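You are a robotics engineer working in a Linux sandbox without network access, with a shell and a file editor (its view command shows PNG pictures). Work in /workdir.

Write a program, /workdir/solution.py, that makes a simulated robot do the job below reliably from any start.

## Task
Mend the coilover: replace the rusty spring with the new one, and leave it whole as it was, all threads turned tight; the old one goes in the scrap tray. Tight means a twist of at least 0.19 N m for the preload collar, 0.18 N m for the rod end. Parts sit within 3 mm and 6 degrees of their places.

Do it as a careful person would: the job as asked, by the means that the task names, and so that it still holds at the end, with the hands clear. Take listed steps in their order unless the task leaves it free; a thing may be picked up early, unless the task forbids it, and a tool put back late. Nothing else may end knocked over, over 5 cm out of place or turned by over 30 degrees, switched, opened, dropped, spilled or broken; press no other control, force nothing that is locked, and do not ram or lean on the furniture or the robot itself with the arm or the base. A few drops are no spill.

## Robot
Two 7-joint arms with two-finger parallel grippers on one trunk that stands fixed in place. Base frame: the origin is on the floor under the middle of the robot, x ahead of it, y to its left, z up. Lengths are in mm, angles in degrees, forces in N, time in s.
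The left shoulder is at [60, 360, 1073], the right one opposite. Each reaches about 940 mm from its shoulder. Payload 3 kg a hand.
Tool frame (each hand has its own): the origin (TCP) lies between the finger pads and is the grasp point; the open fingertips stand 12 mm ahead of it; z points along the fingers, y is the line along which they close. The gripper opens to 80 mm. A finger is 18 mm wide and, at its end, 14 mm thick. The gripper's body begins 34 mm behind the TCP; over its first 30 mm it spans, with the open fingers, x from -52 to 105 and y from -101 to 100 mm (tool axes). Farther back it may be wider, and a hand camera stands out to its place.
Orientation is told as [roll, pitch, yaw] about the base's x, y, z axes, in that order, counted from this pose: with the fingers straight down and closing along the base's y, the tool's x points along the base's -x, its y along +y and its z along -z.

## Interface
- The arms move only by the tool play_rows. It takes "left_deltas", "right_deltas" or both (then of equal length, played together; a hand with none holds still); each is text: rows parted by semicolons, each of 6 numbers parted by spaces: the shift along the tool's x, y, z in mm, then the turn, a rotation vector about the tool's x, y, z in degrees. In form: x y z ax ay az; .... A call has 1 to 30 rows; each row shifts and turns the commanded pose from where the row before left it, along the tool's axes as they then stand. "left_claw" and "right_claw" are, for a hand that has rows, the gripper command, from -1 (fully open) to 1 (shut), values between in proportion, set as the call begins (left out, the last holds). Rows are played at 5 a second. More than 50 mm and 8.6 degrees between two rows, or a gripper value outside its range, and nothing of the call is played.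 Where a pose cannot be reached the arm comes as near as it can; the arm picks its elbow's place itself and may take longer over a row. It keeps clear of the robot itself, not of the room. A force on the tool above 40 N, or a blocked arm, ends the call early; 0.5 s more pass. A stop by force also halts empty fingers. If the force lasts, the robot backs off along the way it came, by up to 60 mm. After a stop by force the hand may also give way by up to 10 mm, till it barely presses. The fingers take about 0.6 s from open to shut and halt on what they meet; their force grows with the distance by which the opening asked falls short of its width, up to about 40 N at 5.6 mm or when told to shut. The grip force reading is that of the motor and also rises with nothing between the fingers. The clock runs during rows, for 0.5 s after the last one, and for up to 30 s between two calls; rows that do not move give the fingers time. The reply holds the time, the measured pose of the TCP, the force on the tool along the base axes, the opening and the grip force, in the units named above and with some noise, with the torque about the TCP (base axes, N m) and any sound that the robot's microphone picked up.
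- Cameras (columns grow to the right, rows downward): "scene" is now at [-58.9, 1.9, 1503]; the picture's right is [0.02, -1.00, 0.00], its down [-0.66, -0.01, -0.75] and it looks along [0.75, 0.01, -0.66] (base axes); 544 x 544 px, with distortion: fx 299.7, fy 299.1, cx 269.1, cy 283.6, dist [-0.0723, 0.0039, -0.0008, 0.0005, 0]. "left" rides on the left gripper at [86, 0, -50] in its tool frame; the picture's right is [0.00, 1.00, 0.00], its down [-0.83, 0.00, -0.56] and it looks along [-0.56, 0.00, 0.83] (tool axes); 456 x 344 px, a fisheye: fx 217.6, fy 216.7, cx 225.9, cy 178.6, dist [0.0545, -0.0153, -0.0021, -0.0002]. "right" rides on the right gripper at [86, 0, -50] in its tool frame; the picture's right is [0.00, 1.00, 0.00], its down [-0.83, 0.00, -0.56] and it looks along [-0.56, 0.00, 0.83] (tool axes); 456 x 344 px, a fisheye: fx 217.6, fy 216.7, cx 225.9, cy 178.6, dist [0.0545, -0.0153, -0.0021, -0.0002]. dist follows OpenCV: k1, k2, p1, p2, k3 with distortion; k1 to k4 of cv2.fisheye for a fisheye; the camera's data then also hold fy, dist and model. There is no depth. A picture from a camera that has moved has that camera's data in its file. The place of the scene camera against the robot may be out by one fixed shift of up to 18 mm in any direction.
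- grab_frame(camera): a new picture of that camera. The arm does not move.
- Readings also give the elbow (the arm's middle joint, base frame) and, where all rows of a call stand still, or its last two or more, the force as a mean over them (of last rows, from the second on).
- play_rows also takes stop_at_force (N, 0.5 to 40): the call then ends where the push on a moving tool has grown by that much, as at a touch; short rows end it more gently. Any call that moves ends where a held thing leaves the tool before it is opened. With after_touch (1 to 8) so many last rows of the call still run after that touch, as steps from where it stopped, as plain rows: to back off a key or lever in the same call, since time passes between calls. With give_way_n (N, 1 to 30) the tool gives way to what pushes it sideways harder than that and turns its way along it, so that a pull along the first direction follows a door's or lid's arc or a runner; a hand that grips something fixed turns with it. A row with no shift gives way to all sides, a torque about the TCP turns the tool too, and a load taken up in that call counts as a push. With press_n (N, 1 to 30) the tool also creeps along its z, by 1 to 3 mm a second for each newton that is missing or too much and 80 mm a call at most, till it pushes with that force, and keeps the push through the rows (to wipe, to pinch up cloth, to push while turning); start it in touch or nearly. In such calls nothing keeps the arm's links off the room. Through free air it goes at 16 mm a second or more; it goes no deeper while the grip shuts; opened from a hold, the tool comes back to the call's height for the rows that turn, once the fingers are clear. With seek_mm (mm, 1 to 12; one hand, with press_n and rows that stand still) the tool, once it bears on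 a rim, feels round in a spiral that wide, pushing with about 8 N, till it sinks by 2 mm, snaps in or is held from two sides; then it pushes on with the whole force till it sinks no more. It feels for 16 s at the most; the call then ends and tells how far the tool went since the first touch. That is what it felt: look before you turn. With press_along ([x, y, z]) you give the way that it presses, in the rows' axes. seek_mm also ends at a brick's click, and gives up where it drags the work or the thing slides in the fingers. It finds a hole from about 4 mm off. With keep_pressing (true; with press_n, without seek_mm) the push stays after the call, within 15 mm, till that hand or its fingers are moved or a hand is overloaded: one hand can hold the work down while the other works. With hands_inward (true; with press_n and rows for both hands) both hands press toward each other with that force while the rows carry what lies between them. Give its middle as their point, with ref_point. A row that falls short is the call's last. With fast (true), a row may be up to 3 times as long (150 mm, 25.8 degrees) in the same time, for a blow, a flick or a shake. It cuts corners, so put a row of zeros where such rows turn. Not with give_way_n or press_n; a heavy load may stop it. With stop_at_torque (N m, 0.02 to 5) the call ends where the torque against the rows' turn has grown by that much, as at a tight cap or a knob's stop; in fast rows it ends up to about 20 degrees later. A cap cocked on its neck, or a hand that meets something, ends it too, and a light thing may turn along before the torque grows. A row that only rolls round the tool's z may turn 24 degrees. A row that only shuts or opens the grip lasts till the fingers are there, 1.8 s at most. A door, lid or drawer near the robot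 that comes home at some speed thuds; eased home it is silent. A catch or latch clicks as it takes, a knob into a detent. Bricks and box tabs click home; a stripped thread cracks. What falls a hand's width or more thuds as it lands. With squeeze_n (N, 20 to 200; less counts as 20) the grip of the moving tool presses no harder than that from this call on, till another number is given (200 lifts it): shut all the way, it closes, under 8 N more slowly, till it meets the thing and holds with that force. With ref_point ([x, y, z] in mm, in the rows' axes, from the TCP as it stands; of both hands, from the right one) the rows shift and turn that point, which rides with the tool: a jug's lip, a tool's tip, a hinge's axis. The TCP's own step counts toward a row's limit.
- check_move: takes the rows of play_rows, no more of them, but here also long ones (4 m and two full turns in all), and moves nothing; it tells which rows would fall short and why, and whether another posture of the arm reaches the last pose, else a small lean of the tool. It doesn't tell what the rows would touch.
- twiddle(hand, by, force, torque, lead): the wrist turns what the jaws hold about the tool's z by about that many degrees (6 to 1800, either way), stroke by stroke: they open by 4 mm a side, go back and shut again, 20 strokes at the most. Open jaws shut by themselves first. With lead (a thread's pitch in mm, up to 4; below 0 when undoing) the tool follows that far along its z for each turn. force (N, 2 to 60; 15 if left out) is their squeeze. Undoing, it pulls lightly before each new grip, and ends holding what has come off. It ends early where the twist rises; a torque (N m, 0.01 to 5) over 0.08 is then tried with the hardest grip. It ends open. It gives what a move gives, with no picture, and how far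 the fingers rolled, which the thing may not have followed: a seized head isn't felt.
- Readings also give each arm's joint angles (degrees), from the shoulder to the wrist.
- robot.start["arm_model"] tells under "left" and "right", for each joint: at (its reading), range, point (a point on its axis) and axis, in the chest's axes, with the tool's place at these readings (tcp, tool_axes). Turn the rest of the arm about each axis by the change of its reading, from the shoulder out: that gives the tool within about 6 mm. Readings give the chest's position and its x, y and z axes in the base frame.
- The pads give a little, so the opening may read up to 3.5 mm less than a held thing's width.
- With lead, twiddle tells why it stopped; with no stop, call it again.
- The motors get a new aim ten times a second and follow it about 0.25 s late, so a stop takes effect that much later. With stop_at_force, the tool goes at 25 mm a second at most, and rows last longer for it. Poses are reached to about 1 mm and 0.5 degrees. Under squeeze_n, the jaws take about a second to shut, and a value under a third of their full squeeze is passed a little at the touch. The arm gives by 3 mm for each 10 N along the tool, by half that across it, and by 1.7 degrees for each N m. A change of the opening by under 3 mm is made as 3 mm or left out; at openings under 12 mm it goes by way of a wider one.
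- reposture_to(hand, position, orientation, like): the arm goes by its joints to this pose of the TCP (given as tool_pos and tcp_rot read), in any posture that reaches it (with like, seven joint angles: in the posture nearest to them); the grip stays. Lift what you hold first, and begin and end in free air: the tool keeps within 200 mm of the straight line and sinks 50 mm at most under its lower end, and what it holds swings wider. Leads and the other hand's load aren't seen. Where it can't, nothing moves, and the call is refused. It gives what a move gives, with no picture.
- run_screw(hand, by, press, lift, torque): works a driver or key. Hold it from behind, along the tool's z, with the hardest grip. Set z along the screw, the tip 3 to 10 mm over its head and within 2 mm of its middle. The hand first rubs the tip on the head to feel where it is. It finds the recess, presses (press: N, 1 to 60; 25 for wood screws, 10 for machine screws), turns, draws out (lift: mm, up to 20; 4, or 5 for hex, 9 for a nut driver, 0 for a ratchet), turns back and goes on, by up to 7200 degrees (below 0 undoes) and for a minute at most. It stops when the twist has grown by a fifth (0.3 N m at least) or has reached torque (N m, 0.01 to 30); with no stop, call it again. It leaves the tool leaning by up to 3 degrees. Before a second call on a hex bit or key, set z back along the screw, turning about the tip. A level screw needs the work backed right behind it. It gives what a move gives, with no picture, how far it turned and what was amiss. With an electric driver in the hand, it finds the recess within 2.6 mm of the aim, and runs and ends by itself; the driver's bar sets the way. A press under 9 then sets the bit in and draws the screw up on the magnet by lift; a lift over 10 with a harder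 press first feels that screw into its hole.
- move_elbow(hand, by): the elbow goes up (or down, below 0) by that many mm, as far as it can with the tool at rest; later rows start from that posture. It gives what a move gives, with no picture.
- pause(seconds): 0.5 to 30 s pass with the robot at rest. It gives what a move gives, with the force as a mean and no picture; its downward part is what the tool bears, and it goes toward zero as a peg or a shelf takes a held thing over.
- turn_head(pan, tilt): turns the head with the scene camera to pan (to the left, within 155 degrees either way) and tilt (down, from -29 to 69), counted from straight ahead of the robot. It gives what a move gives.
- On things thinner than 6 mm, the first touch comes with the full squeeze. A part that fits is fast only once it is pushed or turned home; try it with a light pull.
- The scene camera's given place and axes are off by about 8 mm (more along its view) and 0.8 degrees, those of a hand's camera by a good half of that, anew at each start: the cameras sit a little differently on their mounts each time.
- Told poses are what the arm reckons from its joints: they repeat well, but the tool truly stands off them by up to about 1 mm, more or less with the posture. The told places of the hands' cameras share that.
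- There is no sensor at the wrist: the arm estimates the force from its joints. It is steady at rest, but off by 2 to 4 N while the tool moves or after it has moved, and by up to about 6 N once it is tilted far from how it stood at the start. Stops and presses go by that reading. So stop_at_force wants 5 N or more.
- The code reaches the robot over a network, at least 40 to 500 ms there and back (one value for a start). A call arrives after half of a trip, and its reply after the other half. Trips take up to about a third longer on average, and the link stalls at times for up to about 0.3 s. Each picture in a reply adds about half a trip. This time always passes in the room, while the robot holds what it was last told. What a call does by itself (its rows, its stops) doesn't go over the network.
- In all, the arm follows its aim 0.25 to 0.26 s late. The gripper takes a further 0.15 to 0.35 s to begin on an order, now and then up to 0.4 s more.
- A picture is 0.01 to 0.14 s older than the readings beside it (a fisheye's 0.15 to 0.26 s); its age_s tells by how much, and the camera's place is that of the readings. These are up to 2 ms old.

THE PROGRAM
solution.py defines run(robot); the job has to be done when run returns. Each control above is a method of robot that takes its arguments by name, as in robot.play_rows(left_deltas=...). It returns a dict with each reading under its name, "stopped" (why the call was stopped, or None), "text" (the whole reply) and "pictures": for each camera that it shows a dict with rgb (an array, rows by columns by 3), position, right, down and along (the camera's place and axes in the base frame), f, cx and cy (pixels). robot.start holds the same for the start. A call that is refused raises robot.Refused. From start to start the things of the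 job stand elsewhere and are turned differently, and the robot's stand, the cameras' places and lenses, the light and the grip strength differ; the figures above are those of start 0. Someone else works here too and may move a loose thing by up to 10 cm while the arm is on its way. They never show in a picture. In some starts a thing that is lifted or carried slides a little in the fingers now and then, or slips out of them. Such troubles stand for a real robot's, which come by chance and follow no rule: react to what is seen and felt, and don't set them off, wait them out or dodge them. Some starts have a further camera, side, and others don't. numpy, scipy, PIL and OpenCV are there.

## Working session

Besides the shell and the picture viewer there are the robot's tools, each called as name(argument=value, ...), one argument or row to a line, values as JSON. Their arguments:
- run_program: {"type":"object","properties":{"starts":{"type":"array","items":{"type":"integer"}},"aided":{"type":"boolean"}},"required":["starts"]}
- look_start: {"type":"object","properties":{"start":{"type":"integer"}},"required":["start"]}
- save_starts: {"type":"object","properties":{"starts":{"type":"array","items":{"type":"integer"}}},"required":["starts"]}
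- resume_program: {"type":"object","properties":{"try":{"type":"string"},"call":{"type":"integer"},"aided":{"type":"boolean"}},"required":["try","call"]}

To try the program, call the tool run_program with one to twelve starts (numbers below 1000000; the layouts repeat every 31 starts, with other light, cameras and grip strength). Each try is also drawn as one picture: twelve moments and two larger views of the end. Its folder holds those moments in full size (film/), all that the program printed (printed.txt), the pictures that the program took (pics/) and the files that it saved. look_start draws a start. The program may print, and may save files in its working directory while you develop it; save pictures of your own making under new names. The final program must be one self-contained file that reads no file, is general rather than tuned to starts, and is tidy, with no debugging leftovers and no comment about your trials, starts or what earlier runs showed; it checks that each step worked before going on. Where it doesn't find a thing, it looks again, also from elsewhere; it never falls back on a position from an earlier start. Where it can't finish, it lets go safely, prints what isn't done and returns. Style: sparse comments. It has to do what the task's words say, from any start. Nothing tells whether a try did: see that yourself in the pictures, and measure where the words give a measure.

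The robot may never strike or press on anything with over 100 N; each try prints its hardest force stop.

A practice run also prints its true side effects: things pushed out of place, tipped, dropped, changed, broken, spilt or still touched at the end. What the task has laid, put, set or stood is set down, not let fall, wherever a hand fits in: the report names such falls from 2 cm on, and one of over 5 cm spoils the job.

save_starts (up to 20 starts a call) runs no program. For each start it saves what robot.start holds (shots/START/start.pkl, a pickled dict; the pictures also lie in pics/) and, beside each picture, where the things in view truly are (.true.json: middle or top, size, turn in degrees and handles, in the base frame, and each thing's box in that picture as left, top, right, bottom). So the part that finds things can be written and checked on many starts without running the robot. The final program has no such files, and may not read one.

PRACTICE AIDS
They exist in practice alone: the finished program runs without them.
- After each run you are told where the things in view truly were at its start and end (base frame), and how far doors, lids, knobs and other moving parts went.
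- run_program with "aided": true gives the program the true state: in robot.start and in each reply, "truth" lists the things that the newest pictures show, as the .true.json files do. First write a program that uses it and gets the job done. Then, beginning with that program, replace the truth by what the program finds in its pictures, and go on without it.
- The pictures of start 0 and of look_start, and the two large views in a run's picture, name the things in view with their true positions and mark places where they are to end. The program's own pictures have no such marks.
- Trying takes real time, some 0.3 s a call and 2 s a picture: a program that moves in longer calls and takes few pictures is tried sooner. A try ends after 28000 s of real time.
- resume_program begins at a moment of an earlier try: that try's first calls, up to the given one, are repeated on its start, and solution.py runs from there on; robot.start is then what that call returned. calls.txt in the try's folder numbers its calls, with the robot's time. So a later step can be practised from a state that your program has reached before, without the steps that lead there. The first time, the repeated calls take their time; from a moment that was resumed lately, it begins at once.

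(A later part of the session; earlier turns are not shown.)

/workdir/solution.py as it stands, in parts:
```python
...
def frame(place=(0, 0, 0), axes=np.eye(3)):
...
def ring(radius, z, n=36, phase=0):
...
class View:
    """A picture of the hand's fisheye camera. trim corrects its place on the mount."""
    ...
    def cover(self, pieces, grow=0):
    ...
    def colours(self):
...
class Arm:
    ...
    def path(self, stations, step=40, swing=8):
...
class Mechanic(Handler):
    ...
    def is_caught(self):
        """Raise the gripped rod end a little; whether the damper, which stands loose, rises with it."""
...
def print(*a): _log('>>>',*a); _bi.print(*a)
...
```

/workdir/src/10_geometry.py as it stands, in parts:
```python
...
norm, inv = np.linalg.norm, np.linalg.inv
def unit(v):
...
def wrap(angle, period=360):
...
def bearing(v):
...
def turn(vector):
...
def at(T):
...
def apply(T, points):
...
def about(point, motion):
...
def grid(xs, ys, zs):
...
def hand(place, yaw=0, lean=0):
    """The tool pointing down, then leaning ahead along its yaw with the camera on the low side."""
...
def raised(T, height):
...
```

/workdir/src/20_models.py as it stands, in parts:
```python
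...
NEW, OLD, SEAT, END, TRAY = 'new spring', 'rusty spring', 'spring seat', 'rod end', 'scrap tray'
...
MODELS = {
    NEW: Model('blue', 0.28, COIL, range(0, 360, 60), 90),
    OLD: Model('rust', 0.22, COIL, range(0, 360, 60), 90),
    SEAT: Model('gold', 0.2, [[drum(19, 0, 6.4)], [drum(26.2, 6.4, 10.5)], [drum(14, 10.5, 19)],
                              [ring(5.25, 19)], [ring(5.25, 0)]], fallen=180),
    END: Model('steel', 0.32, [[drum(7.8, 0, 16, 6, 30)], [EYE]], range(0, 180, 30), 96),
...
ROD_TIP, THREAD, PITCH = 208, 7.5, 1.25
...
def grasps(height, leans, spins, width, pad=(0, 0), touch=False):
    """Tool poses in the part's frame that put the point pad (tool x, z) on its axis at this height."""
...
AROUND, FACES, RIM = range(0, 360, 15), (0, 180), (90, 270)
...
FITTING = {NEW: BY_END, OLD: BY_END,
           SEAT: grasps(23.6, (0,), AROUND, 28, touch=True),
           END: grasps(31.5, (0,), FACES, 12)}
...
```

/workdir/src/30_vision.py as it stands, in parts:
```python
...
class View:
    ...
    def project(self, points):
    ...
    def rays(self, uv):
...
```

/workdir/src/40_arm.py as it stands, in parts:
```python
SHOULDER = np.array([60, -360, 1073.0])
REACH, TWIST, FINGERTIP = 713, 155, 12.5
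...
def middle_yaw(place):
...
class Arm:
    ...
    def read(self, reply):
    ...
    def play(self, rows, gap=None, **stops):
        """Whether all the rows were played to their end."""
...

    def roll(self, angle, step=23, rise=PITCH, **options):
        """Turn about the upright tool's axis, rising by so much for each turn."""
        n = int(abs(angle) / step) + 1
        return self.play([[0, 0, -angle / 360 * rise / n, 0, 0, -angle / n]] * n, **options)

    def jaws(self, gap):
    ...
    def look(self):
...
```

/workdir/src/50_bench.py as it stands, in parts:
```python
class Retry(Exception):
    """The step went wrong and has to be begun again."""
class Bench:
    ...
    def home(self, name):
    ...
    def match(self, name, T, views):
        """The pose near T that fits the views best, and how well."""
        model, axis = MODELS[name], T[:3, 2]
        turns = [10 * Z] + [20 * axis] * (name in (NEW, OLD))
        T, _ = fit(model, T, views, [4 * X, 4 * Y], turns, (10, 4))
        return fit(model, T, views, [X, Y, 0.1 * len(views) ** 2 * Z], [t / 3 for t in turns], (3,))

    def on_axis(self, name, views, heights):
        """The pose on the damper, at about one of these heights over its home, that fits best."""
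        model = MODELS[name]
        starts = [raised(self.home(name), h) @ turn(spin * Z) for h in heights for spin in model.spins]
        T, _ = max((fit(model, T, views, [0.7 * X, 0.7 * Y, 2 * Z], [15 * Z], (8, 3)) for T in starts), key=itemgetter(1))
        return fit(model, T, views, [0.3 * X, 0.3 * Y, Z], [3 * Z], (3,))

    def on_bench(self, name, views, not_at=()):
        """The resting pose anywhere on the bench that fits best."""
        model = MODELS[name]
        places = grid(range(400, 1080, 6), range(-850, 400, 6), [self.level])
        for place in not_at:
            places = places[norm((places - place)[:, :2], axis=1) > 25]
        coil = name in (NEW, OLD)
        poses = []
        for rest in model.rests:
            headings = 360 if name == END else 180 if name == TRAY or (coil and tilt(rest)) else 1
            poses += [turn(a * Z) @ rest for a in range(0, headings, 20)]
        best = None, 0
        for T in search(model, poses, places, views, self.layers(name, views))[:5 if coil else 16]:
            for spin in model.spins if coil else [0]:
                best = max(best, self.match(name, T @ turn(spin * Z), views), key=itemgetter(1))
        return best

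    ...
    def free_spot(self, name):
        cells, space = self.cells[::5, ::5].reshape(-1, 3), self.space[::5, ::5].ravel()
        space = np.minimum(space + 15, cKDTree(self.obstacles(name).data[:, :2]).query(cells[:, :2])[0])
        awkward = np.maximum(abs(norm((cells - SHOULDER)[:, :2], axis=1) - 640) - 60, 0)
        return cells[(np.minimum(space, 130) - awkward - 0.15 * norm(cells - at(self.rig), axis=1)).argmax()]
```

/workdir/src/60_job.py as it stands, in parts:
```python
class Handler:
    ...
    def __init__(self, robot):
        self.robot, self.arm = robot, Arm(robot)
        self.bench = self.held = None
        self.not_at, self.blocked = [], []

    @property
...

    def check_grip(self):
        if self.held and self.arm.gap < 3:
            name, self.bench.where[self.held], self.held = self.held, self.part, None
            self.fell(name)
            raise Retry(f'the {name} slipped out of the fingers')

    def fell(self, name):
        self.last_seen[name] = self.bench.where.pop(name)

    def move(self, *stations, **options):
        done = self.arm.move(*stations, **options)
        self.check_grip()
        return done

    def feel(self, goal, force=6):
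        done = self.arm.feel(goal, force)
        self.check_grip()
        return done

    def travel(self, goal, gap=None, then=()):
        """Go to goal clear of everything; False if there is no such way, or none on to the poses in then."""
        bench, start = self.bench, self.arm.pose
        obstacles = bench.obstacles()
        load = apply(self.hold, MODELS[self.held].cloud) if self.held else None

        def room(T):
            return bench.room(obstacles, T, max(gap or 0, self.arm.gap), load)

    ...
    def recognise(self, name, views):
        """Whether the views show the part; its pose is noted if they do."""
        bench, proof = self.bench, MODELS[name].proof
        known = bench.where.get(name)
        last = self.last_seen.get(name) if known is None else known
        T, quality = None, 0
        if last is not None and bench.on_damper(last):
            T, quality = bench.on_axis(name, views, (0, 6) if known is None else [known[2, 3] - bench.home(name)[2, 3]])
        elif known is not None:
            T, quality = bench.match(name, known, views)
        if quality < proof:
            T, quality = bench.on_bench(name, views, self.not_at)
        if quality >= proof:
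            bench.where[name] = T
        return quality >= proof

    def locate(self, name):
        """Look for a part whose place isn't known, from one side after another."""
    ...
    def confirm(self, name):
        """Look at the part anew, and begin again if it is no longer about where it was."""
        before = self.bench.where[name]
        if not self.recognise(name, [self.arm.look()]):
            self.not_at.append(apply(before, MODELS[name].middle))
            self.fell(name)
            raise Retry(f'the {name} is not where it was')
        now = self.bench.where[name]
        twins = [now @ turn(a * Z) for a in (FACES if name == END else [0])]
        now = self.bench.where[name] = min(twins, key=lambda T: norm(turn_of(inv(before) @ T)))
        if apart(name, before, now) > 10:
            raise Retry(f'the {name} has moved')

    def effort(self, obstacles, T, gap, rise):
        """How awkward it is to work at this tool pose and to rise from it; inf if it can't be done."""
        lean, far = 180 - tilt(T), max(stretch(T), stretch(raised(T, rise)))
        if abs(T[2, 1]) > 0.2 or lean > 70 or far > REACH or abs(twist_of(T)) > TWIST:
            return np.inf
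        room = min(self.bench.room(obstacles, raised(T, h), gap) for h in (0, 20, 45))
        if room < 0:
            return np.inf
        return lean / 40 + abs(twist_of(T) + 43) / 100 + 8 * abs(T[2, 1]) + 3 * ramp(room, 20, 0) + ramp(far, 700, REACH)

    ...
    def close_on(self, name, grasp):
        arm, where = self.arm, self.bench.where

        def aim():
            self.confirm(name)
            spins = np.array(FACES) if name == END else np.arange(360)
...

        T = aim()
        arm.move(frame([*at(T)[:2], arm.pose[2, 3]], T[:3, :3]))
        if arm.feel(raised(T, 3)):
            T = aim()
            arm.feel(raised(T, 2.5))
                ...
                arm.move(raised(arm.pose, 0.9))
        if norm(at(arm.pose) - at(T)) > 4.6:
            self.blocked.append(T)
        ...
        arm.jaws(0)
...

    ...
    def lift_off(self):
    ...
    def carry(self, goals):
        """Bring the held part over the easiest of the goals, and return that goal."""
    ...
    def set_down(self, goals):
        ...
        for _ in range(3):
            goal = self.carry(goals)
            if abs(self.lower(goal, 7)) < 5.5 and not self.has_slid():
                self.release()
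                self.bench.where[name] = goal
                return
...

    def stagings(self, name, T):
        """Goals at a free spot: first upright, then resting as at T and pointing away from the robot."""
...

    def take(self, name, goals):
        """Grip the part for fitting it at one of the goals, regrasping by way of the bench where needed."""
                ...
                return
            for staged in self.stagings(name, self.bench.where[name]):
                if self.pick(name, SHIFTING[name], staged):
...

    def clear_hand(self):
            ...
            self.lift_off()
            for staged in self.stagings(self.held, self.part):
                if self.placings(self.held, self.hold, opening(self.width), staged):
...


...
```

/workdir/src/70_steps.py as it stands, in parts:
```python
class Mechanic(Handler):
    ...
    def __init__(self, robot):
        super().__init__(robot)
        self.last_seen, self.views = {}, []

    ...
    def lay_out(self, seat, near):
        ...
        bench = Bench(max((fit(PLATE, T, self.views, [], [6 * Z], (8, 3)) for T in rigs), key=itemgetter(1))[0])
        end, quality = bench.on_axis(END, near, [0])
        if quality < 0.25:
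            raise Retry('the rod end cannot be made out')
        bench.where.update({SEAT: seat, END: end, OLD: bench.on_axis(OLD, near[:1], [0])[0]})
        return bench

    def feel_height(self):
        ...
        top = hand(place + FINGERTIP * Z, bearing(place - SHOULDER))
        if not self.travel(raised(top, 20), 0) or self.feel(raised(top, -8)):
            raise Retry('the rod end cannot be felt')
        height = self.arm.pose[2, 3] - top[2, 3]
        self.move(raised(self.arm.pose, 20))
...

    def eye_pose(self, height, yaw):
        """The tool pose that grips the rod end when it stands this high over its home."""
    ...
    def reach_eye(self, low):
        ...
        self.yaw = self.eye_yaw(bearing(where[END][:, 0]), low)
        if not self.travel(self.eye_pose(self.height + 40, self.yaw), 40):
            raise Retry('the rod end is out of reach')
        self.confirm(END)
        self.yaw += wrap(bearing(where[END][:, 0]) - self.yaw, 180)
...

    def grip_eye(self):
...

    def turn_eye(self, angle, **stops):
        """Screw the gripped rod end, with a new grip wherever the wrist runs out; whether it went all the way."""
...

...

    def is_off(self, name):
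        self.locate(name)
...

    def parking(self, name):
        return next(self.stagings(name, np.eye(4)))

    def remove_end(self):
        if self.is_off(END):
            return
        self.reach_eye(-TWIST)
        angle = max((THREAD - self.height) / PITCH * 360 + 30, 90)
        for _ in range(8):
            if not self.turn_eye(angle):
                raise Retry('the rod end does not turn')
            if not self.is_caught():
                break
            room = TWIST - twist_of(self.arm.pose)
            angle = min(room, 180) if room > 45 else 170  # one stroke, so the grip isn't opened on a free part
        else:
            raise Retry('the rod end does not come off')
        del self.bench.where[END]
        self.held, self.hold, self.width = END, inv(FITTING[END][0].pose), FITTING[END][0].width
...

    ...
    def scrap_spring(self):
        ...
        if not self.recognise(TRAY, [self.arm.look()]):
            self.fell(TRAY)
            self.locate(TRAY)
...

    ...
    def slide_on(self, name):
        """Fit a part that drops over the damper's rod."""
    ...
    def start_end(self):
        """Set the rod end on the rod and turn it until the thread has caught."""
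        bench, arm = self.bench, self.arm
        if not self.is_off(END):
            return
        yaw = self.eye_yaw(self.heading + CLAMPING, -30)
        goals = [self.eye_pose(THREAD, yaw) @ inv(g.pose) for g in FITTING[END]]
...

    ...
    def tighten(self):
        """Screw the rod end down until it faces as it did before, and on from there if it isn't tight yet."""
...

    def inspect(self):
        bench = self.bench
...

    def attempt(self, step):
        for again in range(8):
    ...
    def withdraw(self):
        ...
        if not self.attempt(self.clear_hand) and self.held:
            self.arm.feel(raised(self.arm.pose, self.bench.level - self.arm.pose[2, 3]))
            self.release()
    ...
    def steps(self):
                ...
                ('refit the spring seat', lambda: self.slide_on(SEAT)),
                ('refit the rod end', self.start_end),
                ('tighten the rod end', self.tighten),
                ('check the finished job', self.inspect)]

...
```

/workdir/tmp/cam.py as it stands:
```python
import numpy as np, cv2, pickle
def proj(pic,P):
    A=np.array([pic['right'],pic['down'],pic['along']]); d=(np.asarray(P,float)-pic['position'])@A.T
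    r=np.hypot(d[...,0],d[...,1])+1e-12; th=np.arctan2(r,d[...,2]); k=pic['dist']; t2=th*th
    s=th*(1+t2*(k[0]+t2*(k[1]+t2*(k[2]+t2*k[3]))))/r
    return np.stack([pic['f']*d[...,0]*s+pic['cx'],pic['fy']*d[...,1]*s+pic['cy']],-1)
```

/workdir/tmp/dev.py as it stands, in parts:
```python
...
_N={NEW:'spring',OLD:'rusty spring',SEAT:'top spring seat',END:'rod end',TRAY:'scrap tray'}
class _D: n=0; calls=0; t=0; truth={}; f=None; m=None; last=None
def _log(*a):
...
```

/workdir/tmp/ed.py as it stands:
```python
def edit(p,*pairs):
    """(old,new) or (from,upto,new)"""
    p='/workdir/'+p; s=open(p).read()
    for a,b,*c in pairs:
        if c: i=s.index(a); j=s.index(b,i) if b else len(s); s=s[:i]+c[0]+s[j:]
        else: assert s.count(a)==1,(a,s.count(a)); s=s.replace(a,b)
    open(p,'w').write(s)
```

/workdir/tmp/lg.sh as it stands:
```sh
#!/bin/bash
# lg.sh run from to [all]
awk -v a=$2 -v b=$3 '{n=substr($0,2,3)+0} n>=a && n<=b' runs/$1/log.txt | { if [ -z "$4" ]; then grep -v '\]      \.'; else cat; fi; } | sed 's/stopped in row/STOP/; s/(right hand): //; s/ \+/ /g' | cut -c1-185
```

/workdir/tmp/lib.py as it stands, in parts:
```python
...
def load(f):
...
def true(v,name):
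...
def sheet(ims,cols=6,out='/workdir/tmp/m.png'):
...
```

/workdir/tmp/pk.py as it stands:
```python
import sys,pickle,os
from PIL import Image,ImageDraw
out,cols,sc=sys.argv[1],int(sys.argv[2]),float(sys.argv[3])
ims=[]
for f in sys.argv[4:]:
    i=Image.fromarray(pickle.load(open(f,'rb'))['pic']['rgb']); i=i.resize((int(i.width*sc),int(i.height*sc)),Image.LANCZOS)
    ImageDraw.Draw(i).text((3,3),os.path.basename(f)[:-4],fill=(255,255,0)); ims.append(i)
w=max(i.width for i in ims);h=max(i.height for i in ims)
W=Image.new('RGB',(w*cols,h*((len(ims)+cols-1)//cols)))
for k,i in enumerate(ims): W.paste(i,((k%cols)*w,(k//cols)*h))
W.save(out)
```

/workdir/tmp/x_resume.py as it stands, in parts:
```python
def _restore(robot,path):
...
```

```bash
cd /workdir && tmp/lg.sh 019_start4 172 300 | grep -v 'gauge\|has_slid F' | head -120; python3 - <<'E'
import sys,glob,pickle; sys.path.insert(0,'/workdir'); 
from solution import *
import builtins
for d in ('015_start2','016_start2','019_start1','019_start4','019_start6'):
    fs=sorted(glob.glob('/workdir/runs/%s/*is_caught.pkl'%d))
    for a,b in zip(fs[::2],fs[1::2]):
        g=[]
        for f in (a,b):
            k=pickle.load(open(f,'rb')); v=View(k['pic'],frame(k['p'],k['R']),k['gap'],k['trim'])
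            m=v.cover([ring(30,0)+[k['p'][0],k['p'][1],930]],8) if not g else m
            g.append(v.colours['gold']*v.clear*m)
        builtins.print(a[-30:], '%.3f'%(abs(g[0]-g[1]).sum()/g[0].sum()), '%.3f'%((abs(g[0]-g[1])>0.6).sum()/g[0].sum()), g[0].sum())
E
```

```text
[173 252] close_on spring seat grasp [ 0. 0. 23.6] lean 0 twist -47
[174 252] look 038_confirm
[174 252] match spring seat q 0.47 [ 690.5 -310.2 748.9] yaw -16 tilt 0 ERR [-0.5 0.8 -0.1] (yaw -115 tilt 0)
[177 256] look 039_confirm
[177 256] match spring seat q 0.57 [ 690.2 -310. 748.9] yaw -16 tilt 0 ERR [-0.8 1. -0.1] (yaw -115 tilt 0)
[182 261] look 040_close_on
[185 265] >>> Held up: the spring seat slipped out of the fingers.
[190 269] look 041_locate
[193 272] look 042_locate
[193 272] on_bench spring seat q 0.38 [ 793.5 -283.8 748.8] yaw -1 tilt 180 ERR [-0.5 0.2 -0.2] (yaw -100 tilt 0)
[193 272] free_spot [ 690. -310. 739.4]
[196 277] close_on spring seat grasp [ 2. -0. 5.] lean 0 twist -50
[197 277] look 043_confirm
[197 277] match spring seat q 0.23 [ 792. -283.5 748.8] yaw -4 tilt 180 ERR [-2. 0.5 -0.2] (yaw -100 tilt 0)
[200 282] look 044_confirm
[200 282] match spring seat q 0.24 [ 791.2 -283.9 748.8] yaw -7 tilt 180 ERR [-2.8 0.1 -0.2] (yaw -100 tilt 0)
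[205 287] look 045_close_on
[208 291] >>> Held up: the arm was stopped on its way.
[209 291] look 046_has_slid
[209 291] has_slid True hold [-6. 0.3 -8.4] [ 718.8 -303.3 882.4] yaw 2 tilt 175 ERR [123.8 -16.3 115.4] (yaw 10 tilt 92)
[210 293] >>> Held up: the spring seat slipped out of the fingers.
[215 297] look 047_locate
[218 301] look 048_locate
[218 301] on_bench spring seat q 0.29 [499.8 188. 748.9] yaw 0 tilt 180 ERR [887.8 518. 722.9] (yaw 6 tilt 90)
[218 301] free_spot [ 690. -310. 739.4]
[221 307] close_on spring seat grasp [ 1.4 -1.4 5. ] lean 0 twist -49
[222 307] look 049_confirm
[222 307] match spring seat q 0.04 [503. 189.6 748.9] yaw 1 tilt 180 ERR [891. 519.6 722.9] (yaw 6 tilt 90)
[222 307] on_bench spring seat q 0.00 None
[222 307] >>> Held up: the spring seat is not where it was.
[227 312] look 050_locate
[230 315] look 051_locate
[230 315] on_bench spring seat q 0.13 [ 430.1 -103.4 748.9] yaw 0 tilt 0 ERR [818.1 226.6 722.9] (yaw 6 tilt 90)
[233 319] look 052_locate
[233 319] on_bench spring seat q 0.11 [419.1 373.8 748.9] yaw -1 tilt 0 ERR [807.1 703.8 722.9] (yaw 6 tilt 90)
[236 323] look 053_locate
[236 323] on_bench spring seat q 0.26 [455.8 391.3 748.9] yaw 0 tilt 180 ERR [843.8 721.3 722.9] (yaw 6 tilt 90)
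[236 323] free_spot [ 690. -310. 739.4]
[239 330] close_on spring seat grasp [-0. 0. 4.5] lean 30 twist -45
[240 330] look 054_confirm
[240 330] match spring seat q 0.05 [455.9 388.6 748.9] yaw 2 tilt 180 ERR [843.9 718.6 722.9] (yaw 6 tilt 90)
[240 330] on_bench spring seat q 0.00 None
[240 330] >>> Held up: the spring seat is not where it was.
[245 334] look 055_locate
[246 334] check: right hand would fall short: row 1, 2, 3, 4 (row 1: the arm would meet the other arm; short by 8.0 mm and 10.0 degrees; no clear posture reaches the last pose from here
[247 334] check: right hand would fall short: row 1, 2, 3, 4 (row 1: the arm would meet the other arm; short by 8.0 mm and 10.0 degrees; no clear posture reaches the last pose from here
[250 338] look 056_locate
[250 338] on_bench spring seat q 0.24 [1010.7 -134.6 749. ] yaw 0 tilt 180 ERR [1398.7 195.4 723. ] (yaw 6 tilt 90)
[250 338] free_spot [ 690. -310. 739.4]
[250 338] >>> Held up: no grip on the spring seat is within reach.
[255 344] look 057_locate
[258 347] look 058_locate
[258 347] on_bench spring seat q 0.19 [ 989.8 -131.6 748.8] yaw 3 tilt 180 ERR [1377.8 198.4 722.8] (yaw 6 tilt 90)
[261 350] look 059_locate
[261 350] on_bench spring seat q 0.16 [ 982.7 -118.4 748.9] yaw -1 tilt 180 ERR [1370.7 211.6 722.9] (yaw 6 tilt 90)
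[264 353] look 060_locate
[264 353] on_bench spring seat q 0.13 [ 459.5 -344.4 748.9] yaw 1 tilt 180 ERR [847.5 -14.4 722.9] (yaw 6 tilt 90)
[267 357] look 061_locate
[267 357] on_bench spring seat q 0.13 [ 459.5 -344.4 748.9] yaw 1 tilt 180 ERR [847.5 -14.4 722.9] (yaw 6 tilt 90)
[270 361] look 062_locate
[270 361] on_bench spring seat q 0.00 None
[273 364] look 063_locate
[273 364] on_bench spring seat q 0.00 None
[276 367] look 064_locate
[276 367] on_bench spring seat q 0.18 [ 985.2 -146.7 748.9] yaw -9 tilt 0 ERR [1373.2 183.3 722.9] (yaw 6 tilt 90)
[279 372] look 065_locate
[279 372] on_bench spring seat q 0.20 [ 977.7 -142.1 748.9] yaw 5 tilt 180 ERR [1365.7 187.9 722.9] (yaw 6 tilt 90)
[279 372] free_spot [ 690. -310. 739.4]
[279 372] >>> Held up: no grip on the spring seat is within reach.
[284 378] look 066_locate
[287 381] look 067_locate
[287 381] on_bench spring seat q 0.20 [ 990.1 -132.9 748.9] yaw -1 tilt 180 ERR [1378.1 197.1 722.9] (yaw 6 tilt 90)
[287 381] free_spot [ 690. -310. 739.4]
[287 381] >>> Held up: no grip on the spring seat is within reach.
[287 381] =====STEP clear_hand
[289 384] =====STEP <lambda>
[291 387] >>> Not done: refit the spring seat; refit the rod end; tighten the rod end; check the finished job.
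[291 387] END cpu 21
s/015_start2/009_is_caught.pkl 0.019 0.001 3959.0479
s/015_start2/011_is_caught.pkl 0.013 0.001 3890.453
s/015_start2/013_is_caught.pkl 0.016 0.001 3949.317
s/015_start2/015_is_caught.pkl 0.267 0.246 3930.3765
s/016_start2/009_is_caught.pkl 0.018 0.003 3867.515
s/016_start2/011_is_caught.pkl 0.016 0.001 3861.4658
s/016_start2/013_is_caught.pkl 0.014 0.000 3825.0737
s/016_start2/015_is_caught.pkl 0.333 0.308 3845.984
s/016_start2/056_is_caught.pkl 0.009 0.000 3819.3318
s/019_start1/009_is_caught.pkl 0.186 0.150 4006.6372
s/019_start1/051_is_caught.pkl 0.012 0.000 3468.2012
s/019_start4/009_is_caught.pkl 0.232 0.199 4161.2285
s/019_start6/009_is_caught.pkl 0.124 0.086 4741.3633
```

```bash
cd /workdir; tmp/lg.sh 019_start4 178 185 all;  tmp/lg.sh 019_start4 201 210 all; tmp/lg.sh 019_start1 268 300 | grep -v look; cat tmp/crop.py tmp/lib.py; cd runs/019_start4; python3 ../../tmp/pk.py /workdir/tmp/a.png 3 1 040_*.pkl 041_*.pkl 042_*.pkl 043_*.pkl 045_*.pkl 046_*.pkl
```

```text
[178 258] . [690.5, -309.7, 765.6] [-0.1, -0.3, -0.9] F [-1.0, -1.0, 0.5] Tz 0.15 gap 44.1 q [ -2 42 6 107 -8 32 11]
[179 259] . [690.5, -309.6, 762.2] [-0.1, -0.2, -0.9] F [-0.8, -1.0, 1.0] Tz 0.12 gap 44.1 q [ -2 42 6 106 -8 32 11] STOP 3 the force on the tool changed by as much as was asked; the co
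[180 260] . [690.4, -309.9, 763.0] [-0.1, -0.2, -0.9] F [-1.2, -0.5, 0.1] Tz 0.09 gap 44.1 q [ -2 42 6 106 -8 32 11]
[181 261] . [690.4, -309.8, 763.0] [-0.1, -0.2, -0.9] F [-1.0, -0.5, 0.4] Tz 0.09 gap 25.2 q [ -2 42 6 106 -8 32 11]
[182 261] look 040_close_on
[182 261] gauge q 0.59 [-0.2 0.5 23.1] turn [-0. 0.2 -0. ] [ 690.7 -309.3 749.4] yaw -16 tilt 0 ERR [-0.3 -0.3 -0.6] (yaw -114 tilt 0)
[183 263] . [689.8, -309.6, 788.3] [-0.1, -0.2, -0.9] F [0.4, 0.2, -1.1] Tz 0.01 gap 25.2 q [ -2 39 7 108 -8 34 10]
[185 265] . [689.8, -310.4, 960.4] [-0.1, -0.2, -0.9] F [-0.1, 0.3, -0.5] Tz 0.27 gap 0.0 q [ -3 21 9 107 -4 52 8] heard: thud STOP 6 the held thing left the tool; the commanded pose is
[185 265] >>> Held up: the spring seat slipped out of the fingers.
[201 283] . [792.4, -283.8, 756.5] [-0.1, 0.0, -1.0] F [-1.2, -0.3, -0.1] Tz 0.17 gap 80.1 q [ 7 59 -2 75 2 47 6]
[202 284] . [793.6, -283.4, 752.3] [0.0, 0.0, -1.0] F [-0.8, -0.2, 0.6] Tz 0.15 gap 80.1 q [ 7 59 -1 74 2 47 6] STOP 4 the force on the tool changed by as much as was asked; the command
[203 286] . [793.6, -283.4, 753.3] [-0.1, 0.0, -1.0] F [0.0, 0.1, 0.6] Tz 0.12 gap 80.1 q [ 7 59 -1 74 2 47 6]
[204 287] . [793.6, -283.5, 753.2] [-0.1, 0.0, -1.0] F [-0.1, 0.0, 0.7] Tz 0.12 gap 51.0 q [ 7 59 -2 74 2 47 6]
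[205 287] look 045_close_on
[205 287] gauge q 0.33 [ 2. 0.3 -4.7] turn [-0. 1.1 -0. ] [ 791.4 -283.2 748.4] yaw -7 tilt 179 ERR [-2.6 -0.2 -1.6] (yaw -100 tilt 1)
[206 289] . [793.9, -283.4, 777.8] [-0.1, 0.0, -1.0] F [-0.4, -0.1, -1.6] Tz -0.06 gap 51.0 q [ 7 56 -2 76 2 48 6]
[208 291] . [713.9, -304.3, 883.4] [-0.1, -0.9, 8.1] F [-0.8, 0.3, 1.7] Tz 0.18 gap 24.3 q [ 5 31 0 104 0 44 -3] heard: thud STOP 6 the held thing left the tool; the commanded pose is n
[208 291] >>> Held up: the arm was stopped on its way.
[209 291] look 046_has_slid
[209 291] gauge q 0.05 [ 2.2 0.3 -5.2] turn [-0. -1.5 0. ] [ 711.8 -304.3 879.1] yaw 2 tilt 179 ERR [116.8 -17.3 112.1] (yaw 10 tilt 92)
[209 291] has_slid True hold [-6. 0.3 -8.4] [ 718.8 -303.3 882.4] yaw 2 tilt 175 ERR [123.8 -16.3 115.4] (yaw 10 tilt 92)
[210 293] . [713.8, -304.5, 908.3] [-0.1, -0.9, 8.1] F [-1.1, -1.3, 0.7] Tz 0.08 gap 0.0 q [ 5 29 0 103 0 47 -3] heard: thud, thud
[210 293] >>> Held up: the spring seat slipped out of the fingers.
[285 479] feel_twist 0.42 yaw -92 h -0.10
[290 489] feel_height -0.1
[290 489] =====STEP inspect
[293 492] on_axis new spring q 0.13 [ 808.9 -129.6 872.6] yaw -122 tilt 0 ERR [0.9 0.4 0.6] (yaw 176 tilt 0)
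[293 492] on_bench new spring q 0.13 [1073.2 13.1 766.3] yaw 113 tilt 93 ERR [ 265.2 143.1 -105.7] (yaw 176 tilt 0)
[293 492] >>> Held up: the new spring is not where it was.
[295 496] >>> Traceback (most recent call last):
[295 496] END cpu 19
import sys,os; sys.path.insert(0,'/workdir/tmp')
from cam import *
from PIL import Image,ImageDraw
out,cols,size,name,mm=sys.argv[1],int(sys.argv[2]),int(sys.argv[3]),sys.argv[4],float(sys.argv[5])
ims=[]
for f in sys.argv[6:]:
    d=pickle.load(open(f,'rb')); t=[t for t in d['truth'] if t['name']==name]
    if not t: continue
    c=np.array(t[0]['centre']); w=c-d['pic']['position']; w/=np.linalg.norm(w)
    r=np.cross(w,[0,0,1.]); r/=np.linalg.norm(r); dn=np.cross(w,r)
    u,v=np.meshgrid(np.linspace(-mm,mm,size),np.linspace(-mm,mm,size))
    m=proj(d['pic'],c+u[...,None]*r+v[...,None]*dn).astype(np.float32)
    i=Image.fromarray(cv2.remap(d['pic']['rgb'],m[...,0],m[...,1],cv2.INTER_CUBIC))
    ImageDraw.Draw(i).text((3,3),f[5:-4],fill=(0,255,255)); ims.append(i)
W=Image.new('RGB',(size*cols,size*((len(ims)+cols-1)//cols)))
for k,i in enumerate(ims): W.paste(i,((k%cols)*size,(k//cols)*size))
W.save(out)
import glob,pickle,sys,os,time
for _f in sorted(glob.glob('/workdir/src/*.py')): exec(compile(open(_f).read(),_f,'exec'))
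from PIL import Image,ImageDraw
np.set_printoptions(precision=2,suppress=True,linewidth=200)
NAMES={NEW:'spring',OLD:'rusty spring',SEAT:'top spring seat',END:'rod end',TRAY:'scrap tray','guide':'spring guide','damper':'damper'}
TRIMS=pickle.load(open('/workdir/tmp/trims.pkl','rb')) if os.path.exists('/workdir/tmp/trims.pkl') else {}
def load(f):
    f=sorted(glob.glob(f))[0]; d=pickle.load(open(f,'rb'))
    v=View(d['pic'],frame(d['p'],d['R']),d['gap'],d.get('trim',TRIMS.get(os.path.dirname(f),np.zeros(6)))); v.truth={t['name']:t for t in d['truth'] or []}; v.name=f[5:-4]; v.d=d
    return v
def true(v,name):
    t=v.truth.get(NAMES[name])
    return t and (np.array(t['centre']),t['yaw'],t['tilt'])
def overlay(v,model,T,size=310,text='',count=None):
    P,_=outline(model,T,at(v.camera),count or 100+len(model.shells[0])); uv=v.project(P)
    c=(uv.max(0)+uv.min(0))/2; h=max((uv.max(0)-uv.min(0)).max()/2*1.15,12)+4; s=size/2/h
    M=np.array([[-s,0,size/2+s*c[0]],[0,-s,size/2+s*c[1]]])
    im=cv2.warpAffine(np.asarray(v.picture['rgb']),M,(size,size),flags=cv2.INTER_CUBIC)
    ok=sample(v.clear,uv)>.99
    for q,o in zip(uv@M[:,:2].T+M[:,2],ok): cv2.circle(im,(int(round(q[0])),int(round(q[1]))),1,(0,255,0) if o else (255,0,255),-1)
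    i=Image.fromarray(im); ImageDraw.Draw(i).text((3,3),v.name+'\n'+text,fill=(0,255,255)); return i
def sheet(ims,cols=6,out='/workdir/tmp/m.png'):
    w,h=ims[0].size; W=Image.new('RGB',(w*cols,h*((len(ims)+cols-1)//cols)))
    for k,i in enumerate(ims): W.paste(i,((k%cols)*w,(k//cols)*h))
    W.save(out)
```

View /workdir/tmp/a.png

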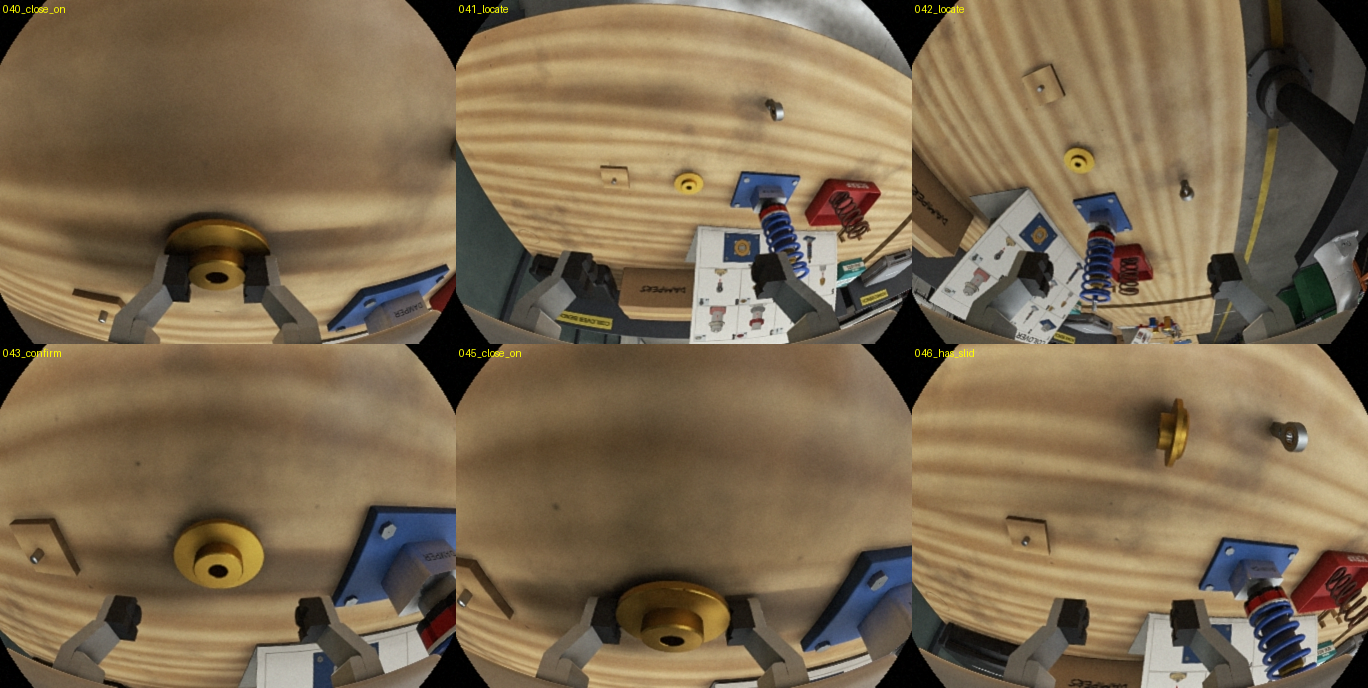

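```bash
cd /workdir && ls runs/009_start4/*.pkl | tail -14 | xargs -n1 basename | tr '\n' ' '; cat > tmp/t1.py <<'E'
exec(open('/workdir/tmp/lib.py').read())
ims=[]
def crop(v,c,mm=34,size=300):
    w=unit(c-at(v.camera)); r=unit(np.cross(w,Z)); dn=np.cross(w,r)
    u,vv=np.meshgrid(np.linspace(-mm,mm,size),np.linspace(-mm,mm,size))
    m=v.project(c+u[...,None]*r+vv[...,None]*dn).astype(np.float32)
    i=Image.fromarray(cv2.remap(v.rgb,m[...,0],m[...,1],cv2.INTER_CUBIC)); ImageDraw.Draw(i).text((3,3),v.name,fill=(0,255,255)); return i
v=load('runs/019_start4/046*'); r=v.rays(np.array([[262.,88]]))[0]; c=at(v.camera)+r*(766-v.camera[2,3])/r[2]; ims.append(crop(v,c))
for f in ['019_start4/041','019_start4/042','019_start4/043']+['009_start4/%d'%k for k in (45,46,47,48)]:
    try: v=load('runs/'+f+'*'); t=true(v,SEAT); print(f,t,norm(t[0]-at(v.camera))); ims.append(crop(v,t[0]))
    except Exception as e: print(f,e)
sheet(ims,4)
E
python3 tmp/t1.py
```

```text
39_held_seat.pkl 40_held_seat.pkl 41_left_seat2.pkl 42_pre_end2.pkl 43_held_end.pkl 44_held_end.pkl 45_held_end.pkl 46_held_end.pkl 47_held_end.pkl 48_held_end.pkl 49_held_end.pkl 50_done.pkl 51_done.pkl 52_scene.pkl 019_start4/041 (array([ 794., -284.,  749.]), -100.0, 0) 394.8126018002137
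019_start4/042 (array([ 794., -284.,  749.]), -100.0, 0) 372.69147694386163
019_start4/043 (array([ 794., -284.,  749.]), -100.0, 0) 128.32942222228448
009_start4/45 (array([ 649., -546.,  749.]), 111.0, 180) 458.0650052687592
009_start4/46 (array([ 649., -546.,  749.]), 111.0, 180) 598.0496302252176
009_start4/47 (array([ 649., -546.,  749.]), 111.0, 180) 598.1340756078357
009_start4/48 (array([ 649., -546.,  749.]), 111.0, 180) 597.907550017483
```

View /workdir/tmp/m.png

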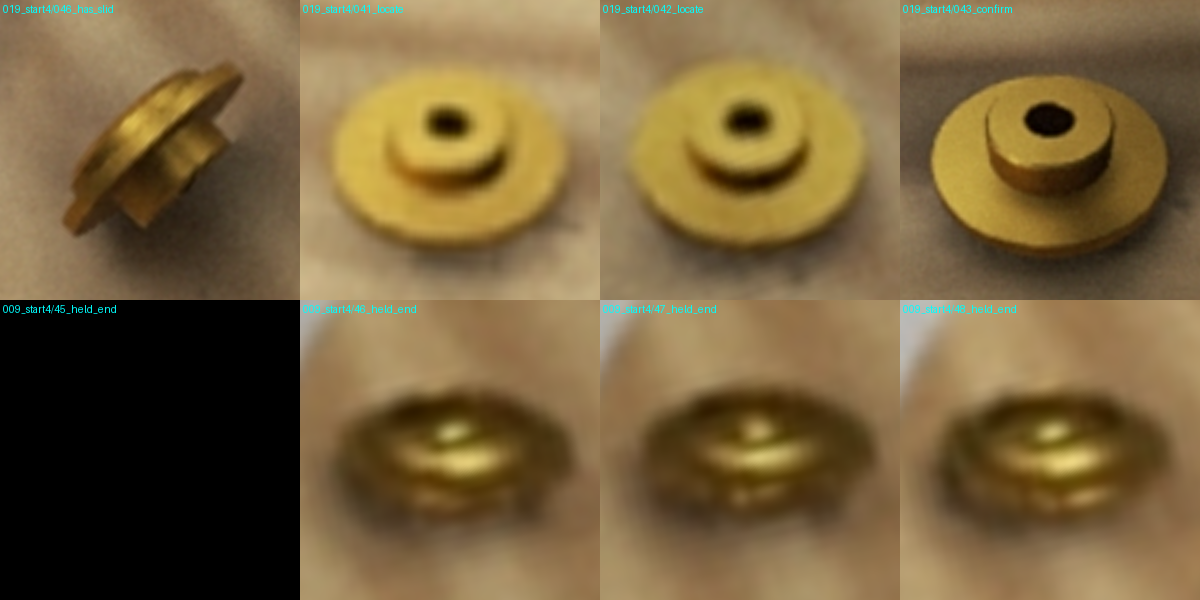

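```bash
cd /workdir && python3 - <<'E'
exec(open('tmp/ed.py').read())
edit('src/70_steps.py',
("OLD: bench.on_axis(OLD, near[:1], [0])[0]}","OLD: bench.home(OLD)}"),
("bench.on_axis(END, near, [0])","bench.on_axis(END, [bench.home(END)], near)"),
("""        if not self.travel(raised(top, 20), 0) or self.feel(raised(top, -8)):
            raise Retry('the rod end cannot be felt')
""","""        self.go(raised(top, 20), 0)
        if self.feel(raised(top, -8)):
            self.lose(END)
            raise Retry('the rod end is not on the rod')
"""),
("""        if not self.travel(self.eye_pose(self.height + 40, self.yaw), 40):
            raise Retry('the rod end is out of reach')
""","""        self.go(self.eye_pose(self.height + 40, self.yaw), 40)
"""),
("    def turn_eye","    def is_off",'''    def wind_up(self, way, needed):
        """Take a new grip on the eye unless the wrist can turn this far already; how far it can then turn."""
        room = TWIST - way * (self.yaw - middle_yaw(at(self.bench.rig)))
        if room >= needed:
            return room
        self.move(self.eye_pose(self.height, self.yaw), gap=40)
        self.arm.roll(-180 * way, rise=0)
        self.yaw -= 180 * way
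        self.grip_eye()
        return room + 180

    def turn_eye(self, angle, **stops):
        """Screw the gripped rod end, stroke by stroke; whether it went all the way."""
        way, done = np.sign(angle), True
        while done and abs(angle) > 0.5:
            stroke = way * min(abs(angle), self.wind_up(way, min(abs(angle), 40)))
            done = self.arm.roll(stroke, **stops)
            if not done:
                stroke += wrap(bearing(-self.arm.pose[:, 0]) - self.yaw - stroke)
            self.yaw, self.height, angle = self.yaw + stroke, self.height + stroke / 360 * PITCH, angle - stroke
        return done

    def is_caught(self):
        """Raise the gripped rod end a little; whether the damper, which stands loose, rises with it."""
        arm = self.arm
        before = arm.look()
        arm.play([[0, 0, -3.5, 0, 0, 0]] * 2 + 2 * arm.REST)
        self.check_grip()
        seat = before.clear * before.cover([apply(self.bench.home(SEAT), ring(32, 10))], 8)
        change = abs(arm.look().colours['gold'] - before.colours['gold']) > 0.6
        caught = (seat * change).sum() < 0.03 * (seat * before.colours['gold']).sum()
        if caught:
            arm.play([[0, 0, 3.5, 0, 0, 0]] * 2)
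        return caught

'''),
("        angle = max((THREAD - self.height)","        else:\n            raise Retry('the rod end does not come off')",'''        self.turn_eye(max((THREAD - self.height) / PITCH * 360 - 110, 0))
        for _ in range(6):
            self.turn_eye(self.wind_up(1, 130))  # in one stroke, so that the grip never opens on a free part
            if not self.is_caught():
                break
'''),
("""        goal = self.carry(goals)
        if name == NEW and""","""        goal = self.carry(goals)
        if name == SEAT and self.width > 50:  # fingers on its rim would meet the spring
            goal = raised(goal, 19)
        if name == NEW and"""),
("""        if not self.is_off(END):
            return
        yaw =""","        yaw ="),
("    def inspect(self):","    def attempt",'''    def refit_end(self):
        if self.is_off(END):
            self.start_end()
        self.tighten()

'''),
("""                ('refit the rod end', self.start_end),
                ('tighten the rod end', self.tighten),
                ('check the finished job', self.inspect)]""","""                ('refit and tighten the rod end', self.refit_end)]"""),
("self.fell(TRAY)","self.lose(TRAY)"),
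("        self.last_seen, self.views = {}, []","        self.views = []"),
)
edit('src/60_job.py',
("        self.not_at, self.blocked = [], []\n","        self.last_seen, self.not_at, self.blocked = {}, [], []\n"),
("    def check_grip","    def travel",'''    def check_grip(self):
        if self.held and self.arm.gap < self.width - 5:
            self.arm.jaws(0)
            if self.arm.gap < self.width / 3:
                name, self.held = self.held, None
                self.last_seen[name] = self.part
                raise Retry(f'the {name} slipped out of the fingers')

    def lose(self, name):
        self.last_seen[name] = self.bench.where.pop(name)
        self.not_at.append(apply(self.last_seen[name], MODELS[name].middle))

    def move(self, *stations, step=40, **options):
        done = self.arm.move(*stations, step=min(step, 16) if self.held else step, **options)
        self.check_grip()
        return done

    def feel(self, goal):
        """Move gently; whether the goal was reached without a touch."""
        return self.move(goal, step=4, stop_at_force=6)

    def go(self, goal, gap):
        if not self.travel(goal, gap):
            raise Retry('the arm finds no clear way')

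'''),
("""            T, quality = bench.on_axis(name, views, (0, 6) if known is None else [known[2, 3] - bench.home(name)[2, 3]])
        elif known is not None:
            T, quality = bench.match(name, known, views)
""","""            starts = [raised(bench.home(name), h) for h in (0, 6)] if known is None else [known]
            T, quality = bench.on_axis(name, starts, views)
        elif known is not None:
            starts = [known] + [known @ about(MODELS[name].middle, turn(180 * X))] * (name == SEAT)
            T, quality = max((bench.match(name, T, views) for T in starts), key=itemgetter(1))
"""),
("""            self.not_at.append(apply(before, MODELS[name].middle))
            self.fell(name)
""","            self.lose(name)\n"),
("                self.fell(name)\n                break","                self.lose(name)\n                break"),
("lean > 70 or","lean > 95 or"),
("        if arm.feel(raised(T, 3)):","        if norm(at(arm.pose)",'''        if self.feel(raised(T, 3)):
            T = aim()
            self.feel(raised(T, 2.5))
            if not self.feel(raised(T, -4 * grasp.touch)):
                arm.move(raised(arm.pose, 0.5))
'''),
("    def stagings","    def take",'''    def parking(self, name):
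        spot = self.bench.free_spot(name)
        return [frame(spot) @ turn(a * Z) for a in AROUND]

    def stagings(self, name):
        """Sets of goals from which the part is easier to take: upright, or else a step toward that."""
        upright = self.parking(name)
        yield upright
        spot, fallen = at(upright[0]), MODELS[name].rests[1]
        if name == SEAT:
            yield [raised(self.bench.home(SEAT), -2.1) @ turn(a * Z) @ fallen for a in AROUND]
        else:
            ways, spins = ([90], FACES) if name == END else ([90, 270], range(0, 360, 5))
            yield [frame(spot) @ turn((bearing(spot - SHOULDER) - a) * Z) @ fallen @ turn(s * Z)
                   for a in ways for s in spins]

'''),
("self.stagings(name, self.bench.where[name])","self.stagings(name)"),
("self.stagings(self.held, self.part)","self.stagings(self.held)"),
)
edit('src/70_steps.py',("    def parking(self, name):","    def remove_end",""),
("self.arm.feel(raised(self.arm.pose, self.bench.level - self.arm.pose[2, 3]))","self.arm.move(raised(self.arm.pose, self.bench.level - self.arm.pose[2, 3]), step=4, stop_at_force=6)"))
edit('src/40_arm.py',("    def feel(self","    def roll",""))
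edit('src/50_bench.py',
("    def on_axis","        T, _ = max(",'''    def on_axis(self, name, starts, views):
        """The pose on the damper near one of these that fits best."""
        model = MODELS[name]
        starts = [T @ turn(spin * Z) for T in starts for spin in model.spins]
'''),
("0.1 * len(views) ** 2 * Z]","(0.1 if len(views) == 1 else 1.5) * Z]"),
("        places = grid(range(400, 1080, 6), range(-850, 400, 6), [self.level])\n","        places = grid(range(470, 1050, 6), range(-850, 260, 6), [self.level])\n        places = places[norm((places - SHOULDER)[:, :2], axis=1) < 990]\n"),
("axis=1) - 640) - 60, 0)","axis=1) - 660) - 30, 0)"))
edit('src/20_models.py',("SEAT: grasps(23.6, (0,), AROUND, 28, touch=True),","SEAT: grasps(23.6, (0,), AROUND, 28, touch=True) + grasps(8.5, (90,), AROUND, 53, (-7.5, 4)),"))
E
cat > tmp/x_lab.py <<'E'

def _truth(m,name):
    m.arm.look(); return _D.truth.get(_N[name])
def _run(robot):
    m=_restore(robot,'/workdir/runs/016_start2/state_180.pk'); arm=m.arm
    goals=m.parking(SEAT)
    for k in range(5):
        m.attempt(lambda:m.take(SEAT,goals)); m.lift_off()
        T=hand([700,-330,800],-80,-92); m.go(T,None); m.held=None
        for t in (T,hand([700,-330,797],-80,-92)): arm.move(t)
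        arm.look(); arm.jaws(44); m.last_seen[SEAT]=frame([700,-330,740]); arm.move(raised(arm.pose,100)); m.attempt(lambda:m.locate(SEAT))
        t=_truth(m,SEAT); _log('R',t)
        if t['tilt']>150: break
    c=np.array(t['centre'])
    for h,y,l,b in ((200,0,0,0),(110,60,0,30),(50,0,0,0),(50,-40,30,0),(40,-80,-50,0),(8,0,0,0)):
        m.travel(hand(c+h*Z,y,l)@frame(b*X),80); arm.look()
    m.attempt(lambda:m.slide_on(SEAT))
E
python3 tmp/build.py dev x_resume x_lab; sed -n 177,181p runs/016_start2/calls.txt | cut -c1-100
```

```text
1349 lines
177 261.7 s play_rows
178 262.9 s play_rows
179 264.6 s play_rows
180 264.7 s grab_frame
181 265.2 s check_move
```

resume_program(
  try="016_start2",
  call=179,
  aided=true,
)

```text
start 2: the program ran to its end; ended at 501 s after 183 calls; force stops 0; side effects: co seat is still touched; picture: runs/020_start2/film.png
truly, at the start (base frame, mm): damper middle [808.0, -130.0, 850.0], turned -90.0 degrees; spring guide middle [808.0, -130.0, 822.0], turned -89.0 degrees; bump stop middle [808.0, -130.0, 893.0], turned -90.0 degrees; spring middle [652.0, -166.0, 793.0], turned -59.0 degrees; top spring seat middle [808.0, -130.0, 929.0], turned -90.0 degrees; preload collar middle [808.0, -130.0, 810.0], turned -90.0 degrees; rod end middle [808.0, -130.0, 960.0], turned -90.0 degrees; rusty spring middle [808.0, -130.0, 872.0], turned -90.0 degrees; scrap top [822.0, 85.0, 744.0], turned -90.0 degrees
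truly, at the end (base frame, mm): damper middle [808.0, -130.0, 850.0], turned -90.0 degrees; spring guide middle [808.0, -129.0, 822.0], turned -89.0 degrees; bump stop middle [808.0, -130.0, 894.0], turned -89.0 degrees; spring middle [809.0, -129.0, 872.0], turned -52.0 degrees; top spring seat middle [808.0, -129.0, 967.0], turned 160.0 degrees; preload collar middle [808.0, -130.0, 810.0], turned -90.0 degrees; rod end middle [655.0, -320.0, 751.0], turned -179.0 degrees; rusty spring middle [813.0, 67.0, 797.0], turned -102.0 degrees; scrap top [822.0, 85.0, 744.0], turned -90.0 degrees; scrap tray middle [822.0, 85.0, 760.0], turned -90.0 degrees; peg board middle [793.0, -420.0, 749.0], turned -90.0 degrees; leaflet middle [1150.0, 62.0, 873.0], turned -93.0 degrees
Held up: the spring seat has moved.
Held up: the spring seat does not come to rest where it should.
Held up: the spring seat does not come to rest where it should.
Held up: the spring seat does not come to rest where it should.
Held up: the spring seat does not come to rest where it should.
Held up: the spring seat does not come to rest where it should.
Held up: the spring seat does not come to rest where it should.
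Held up: the spring seat does not come to rest where it should.
```

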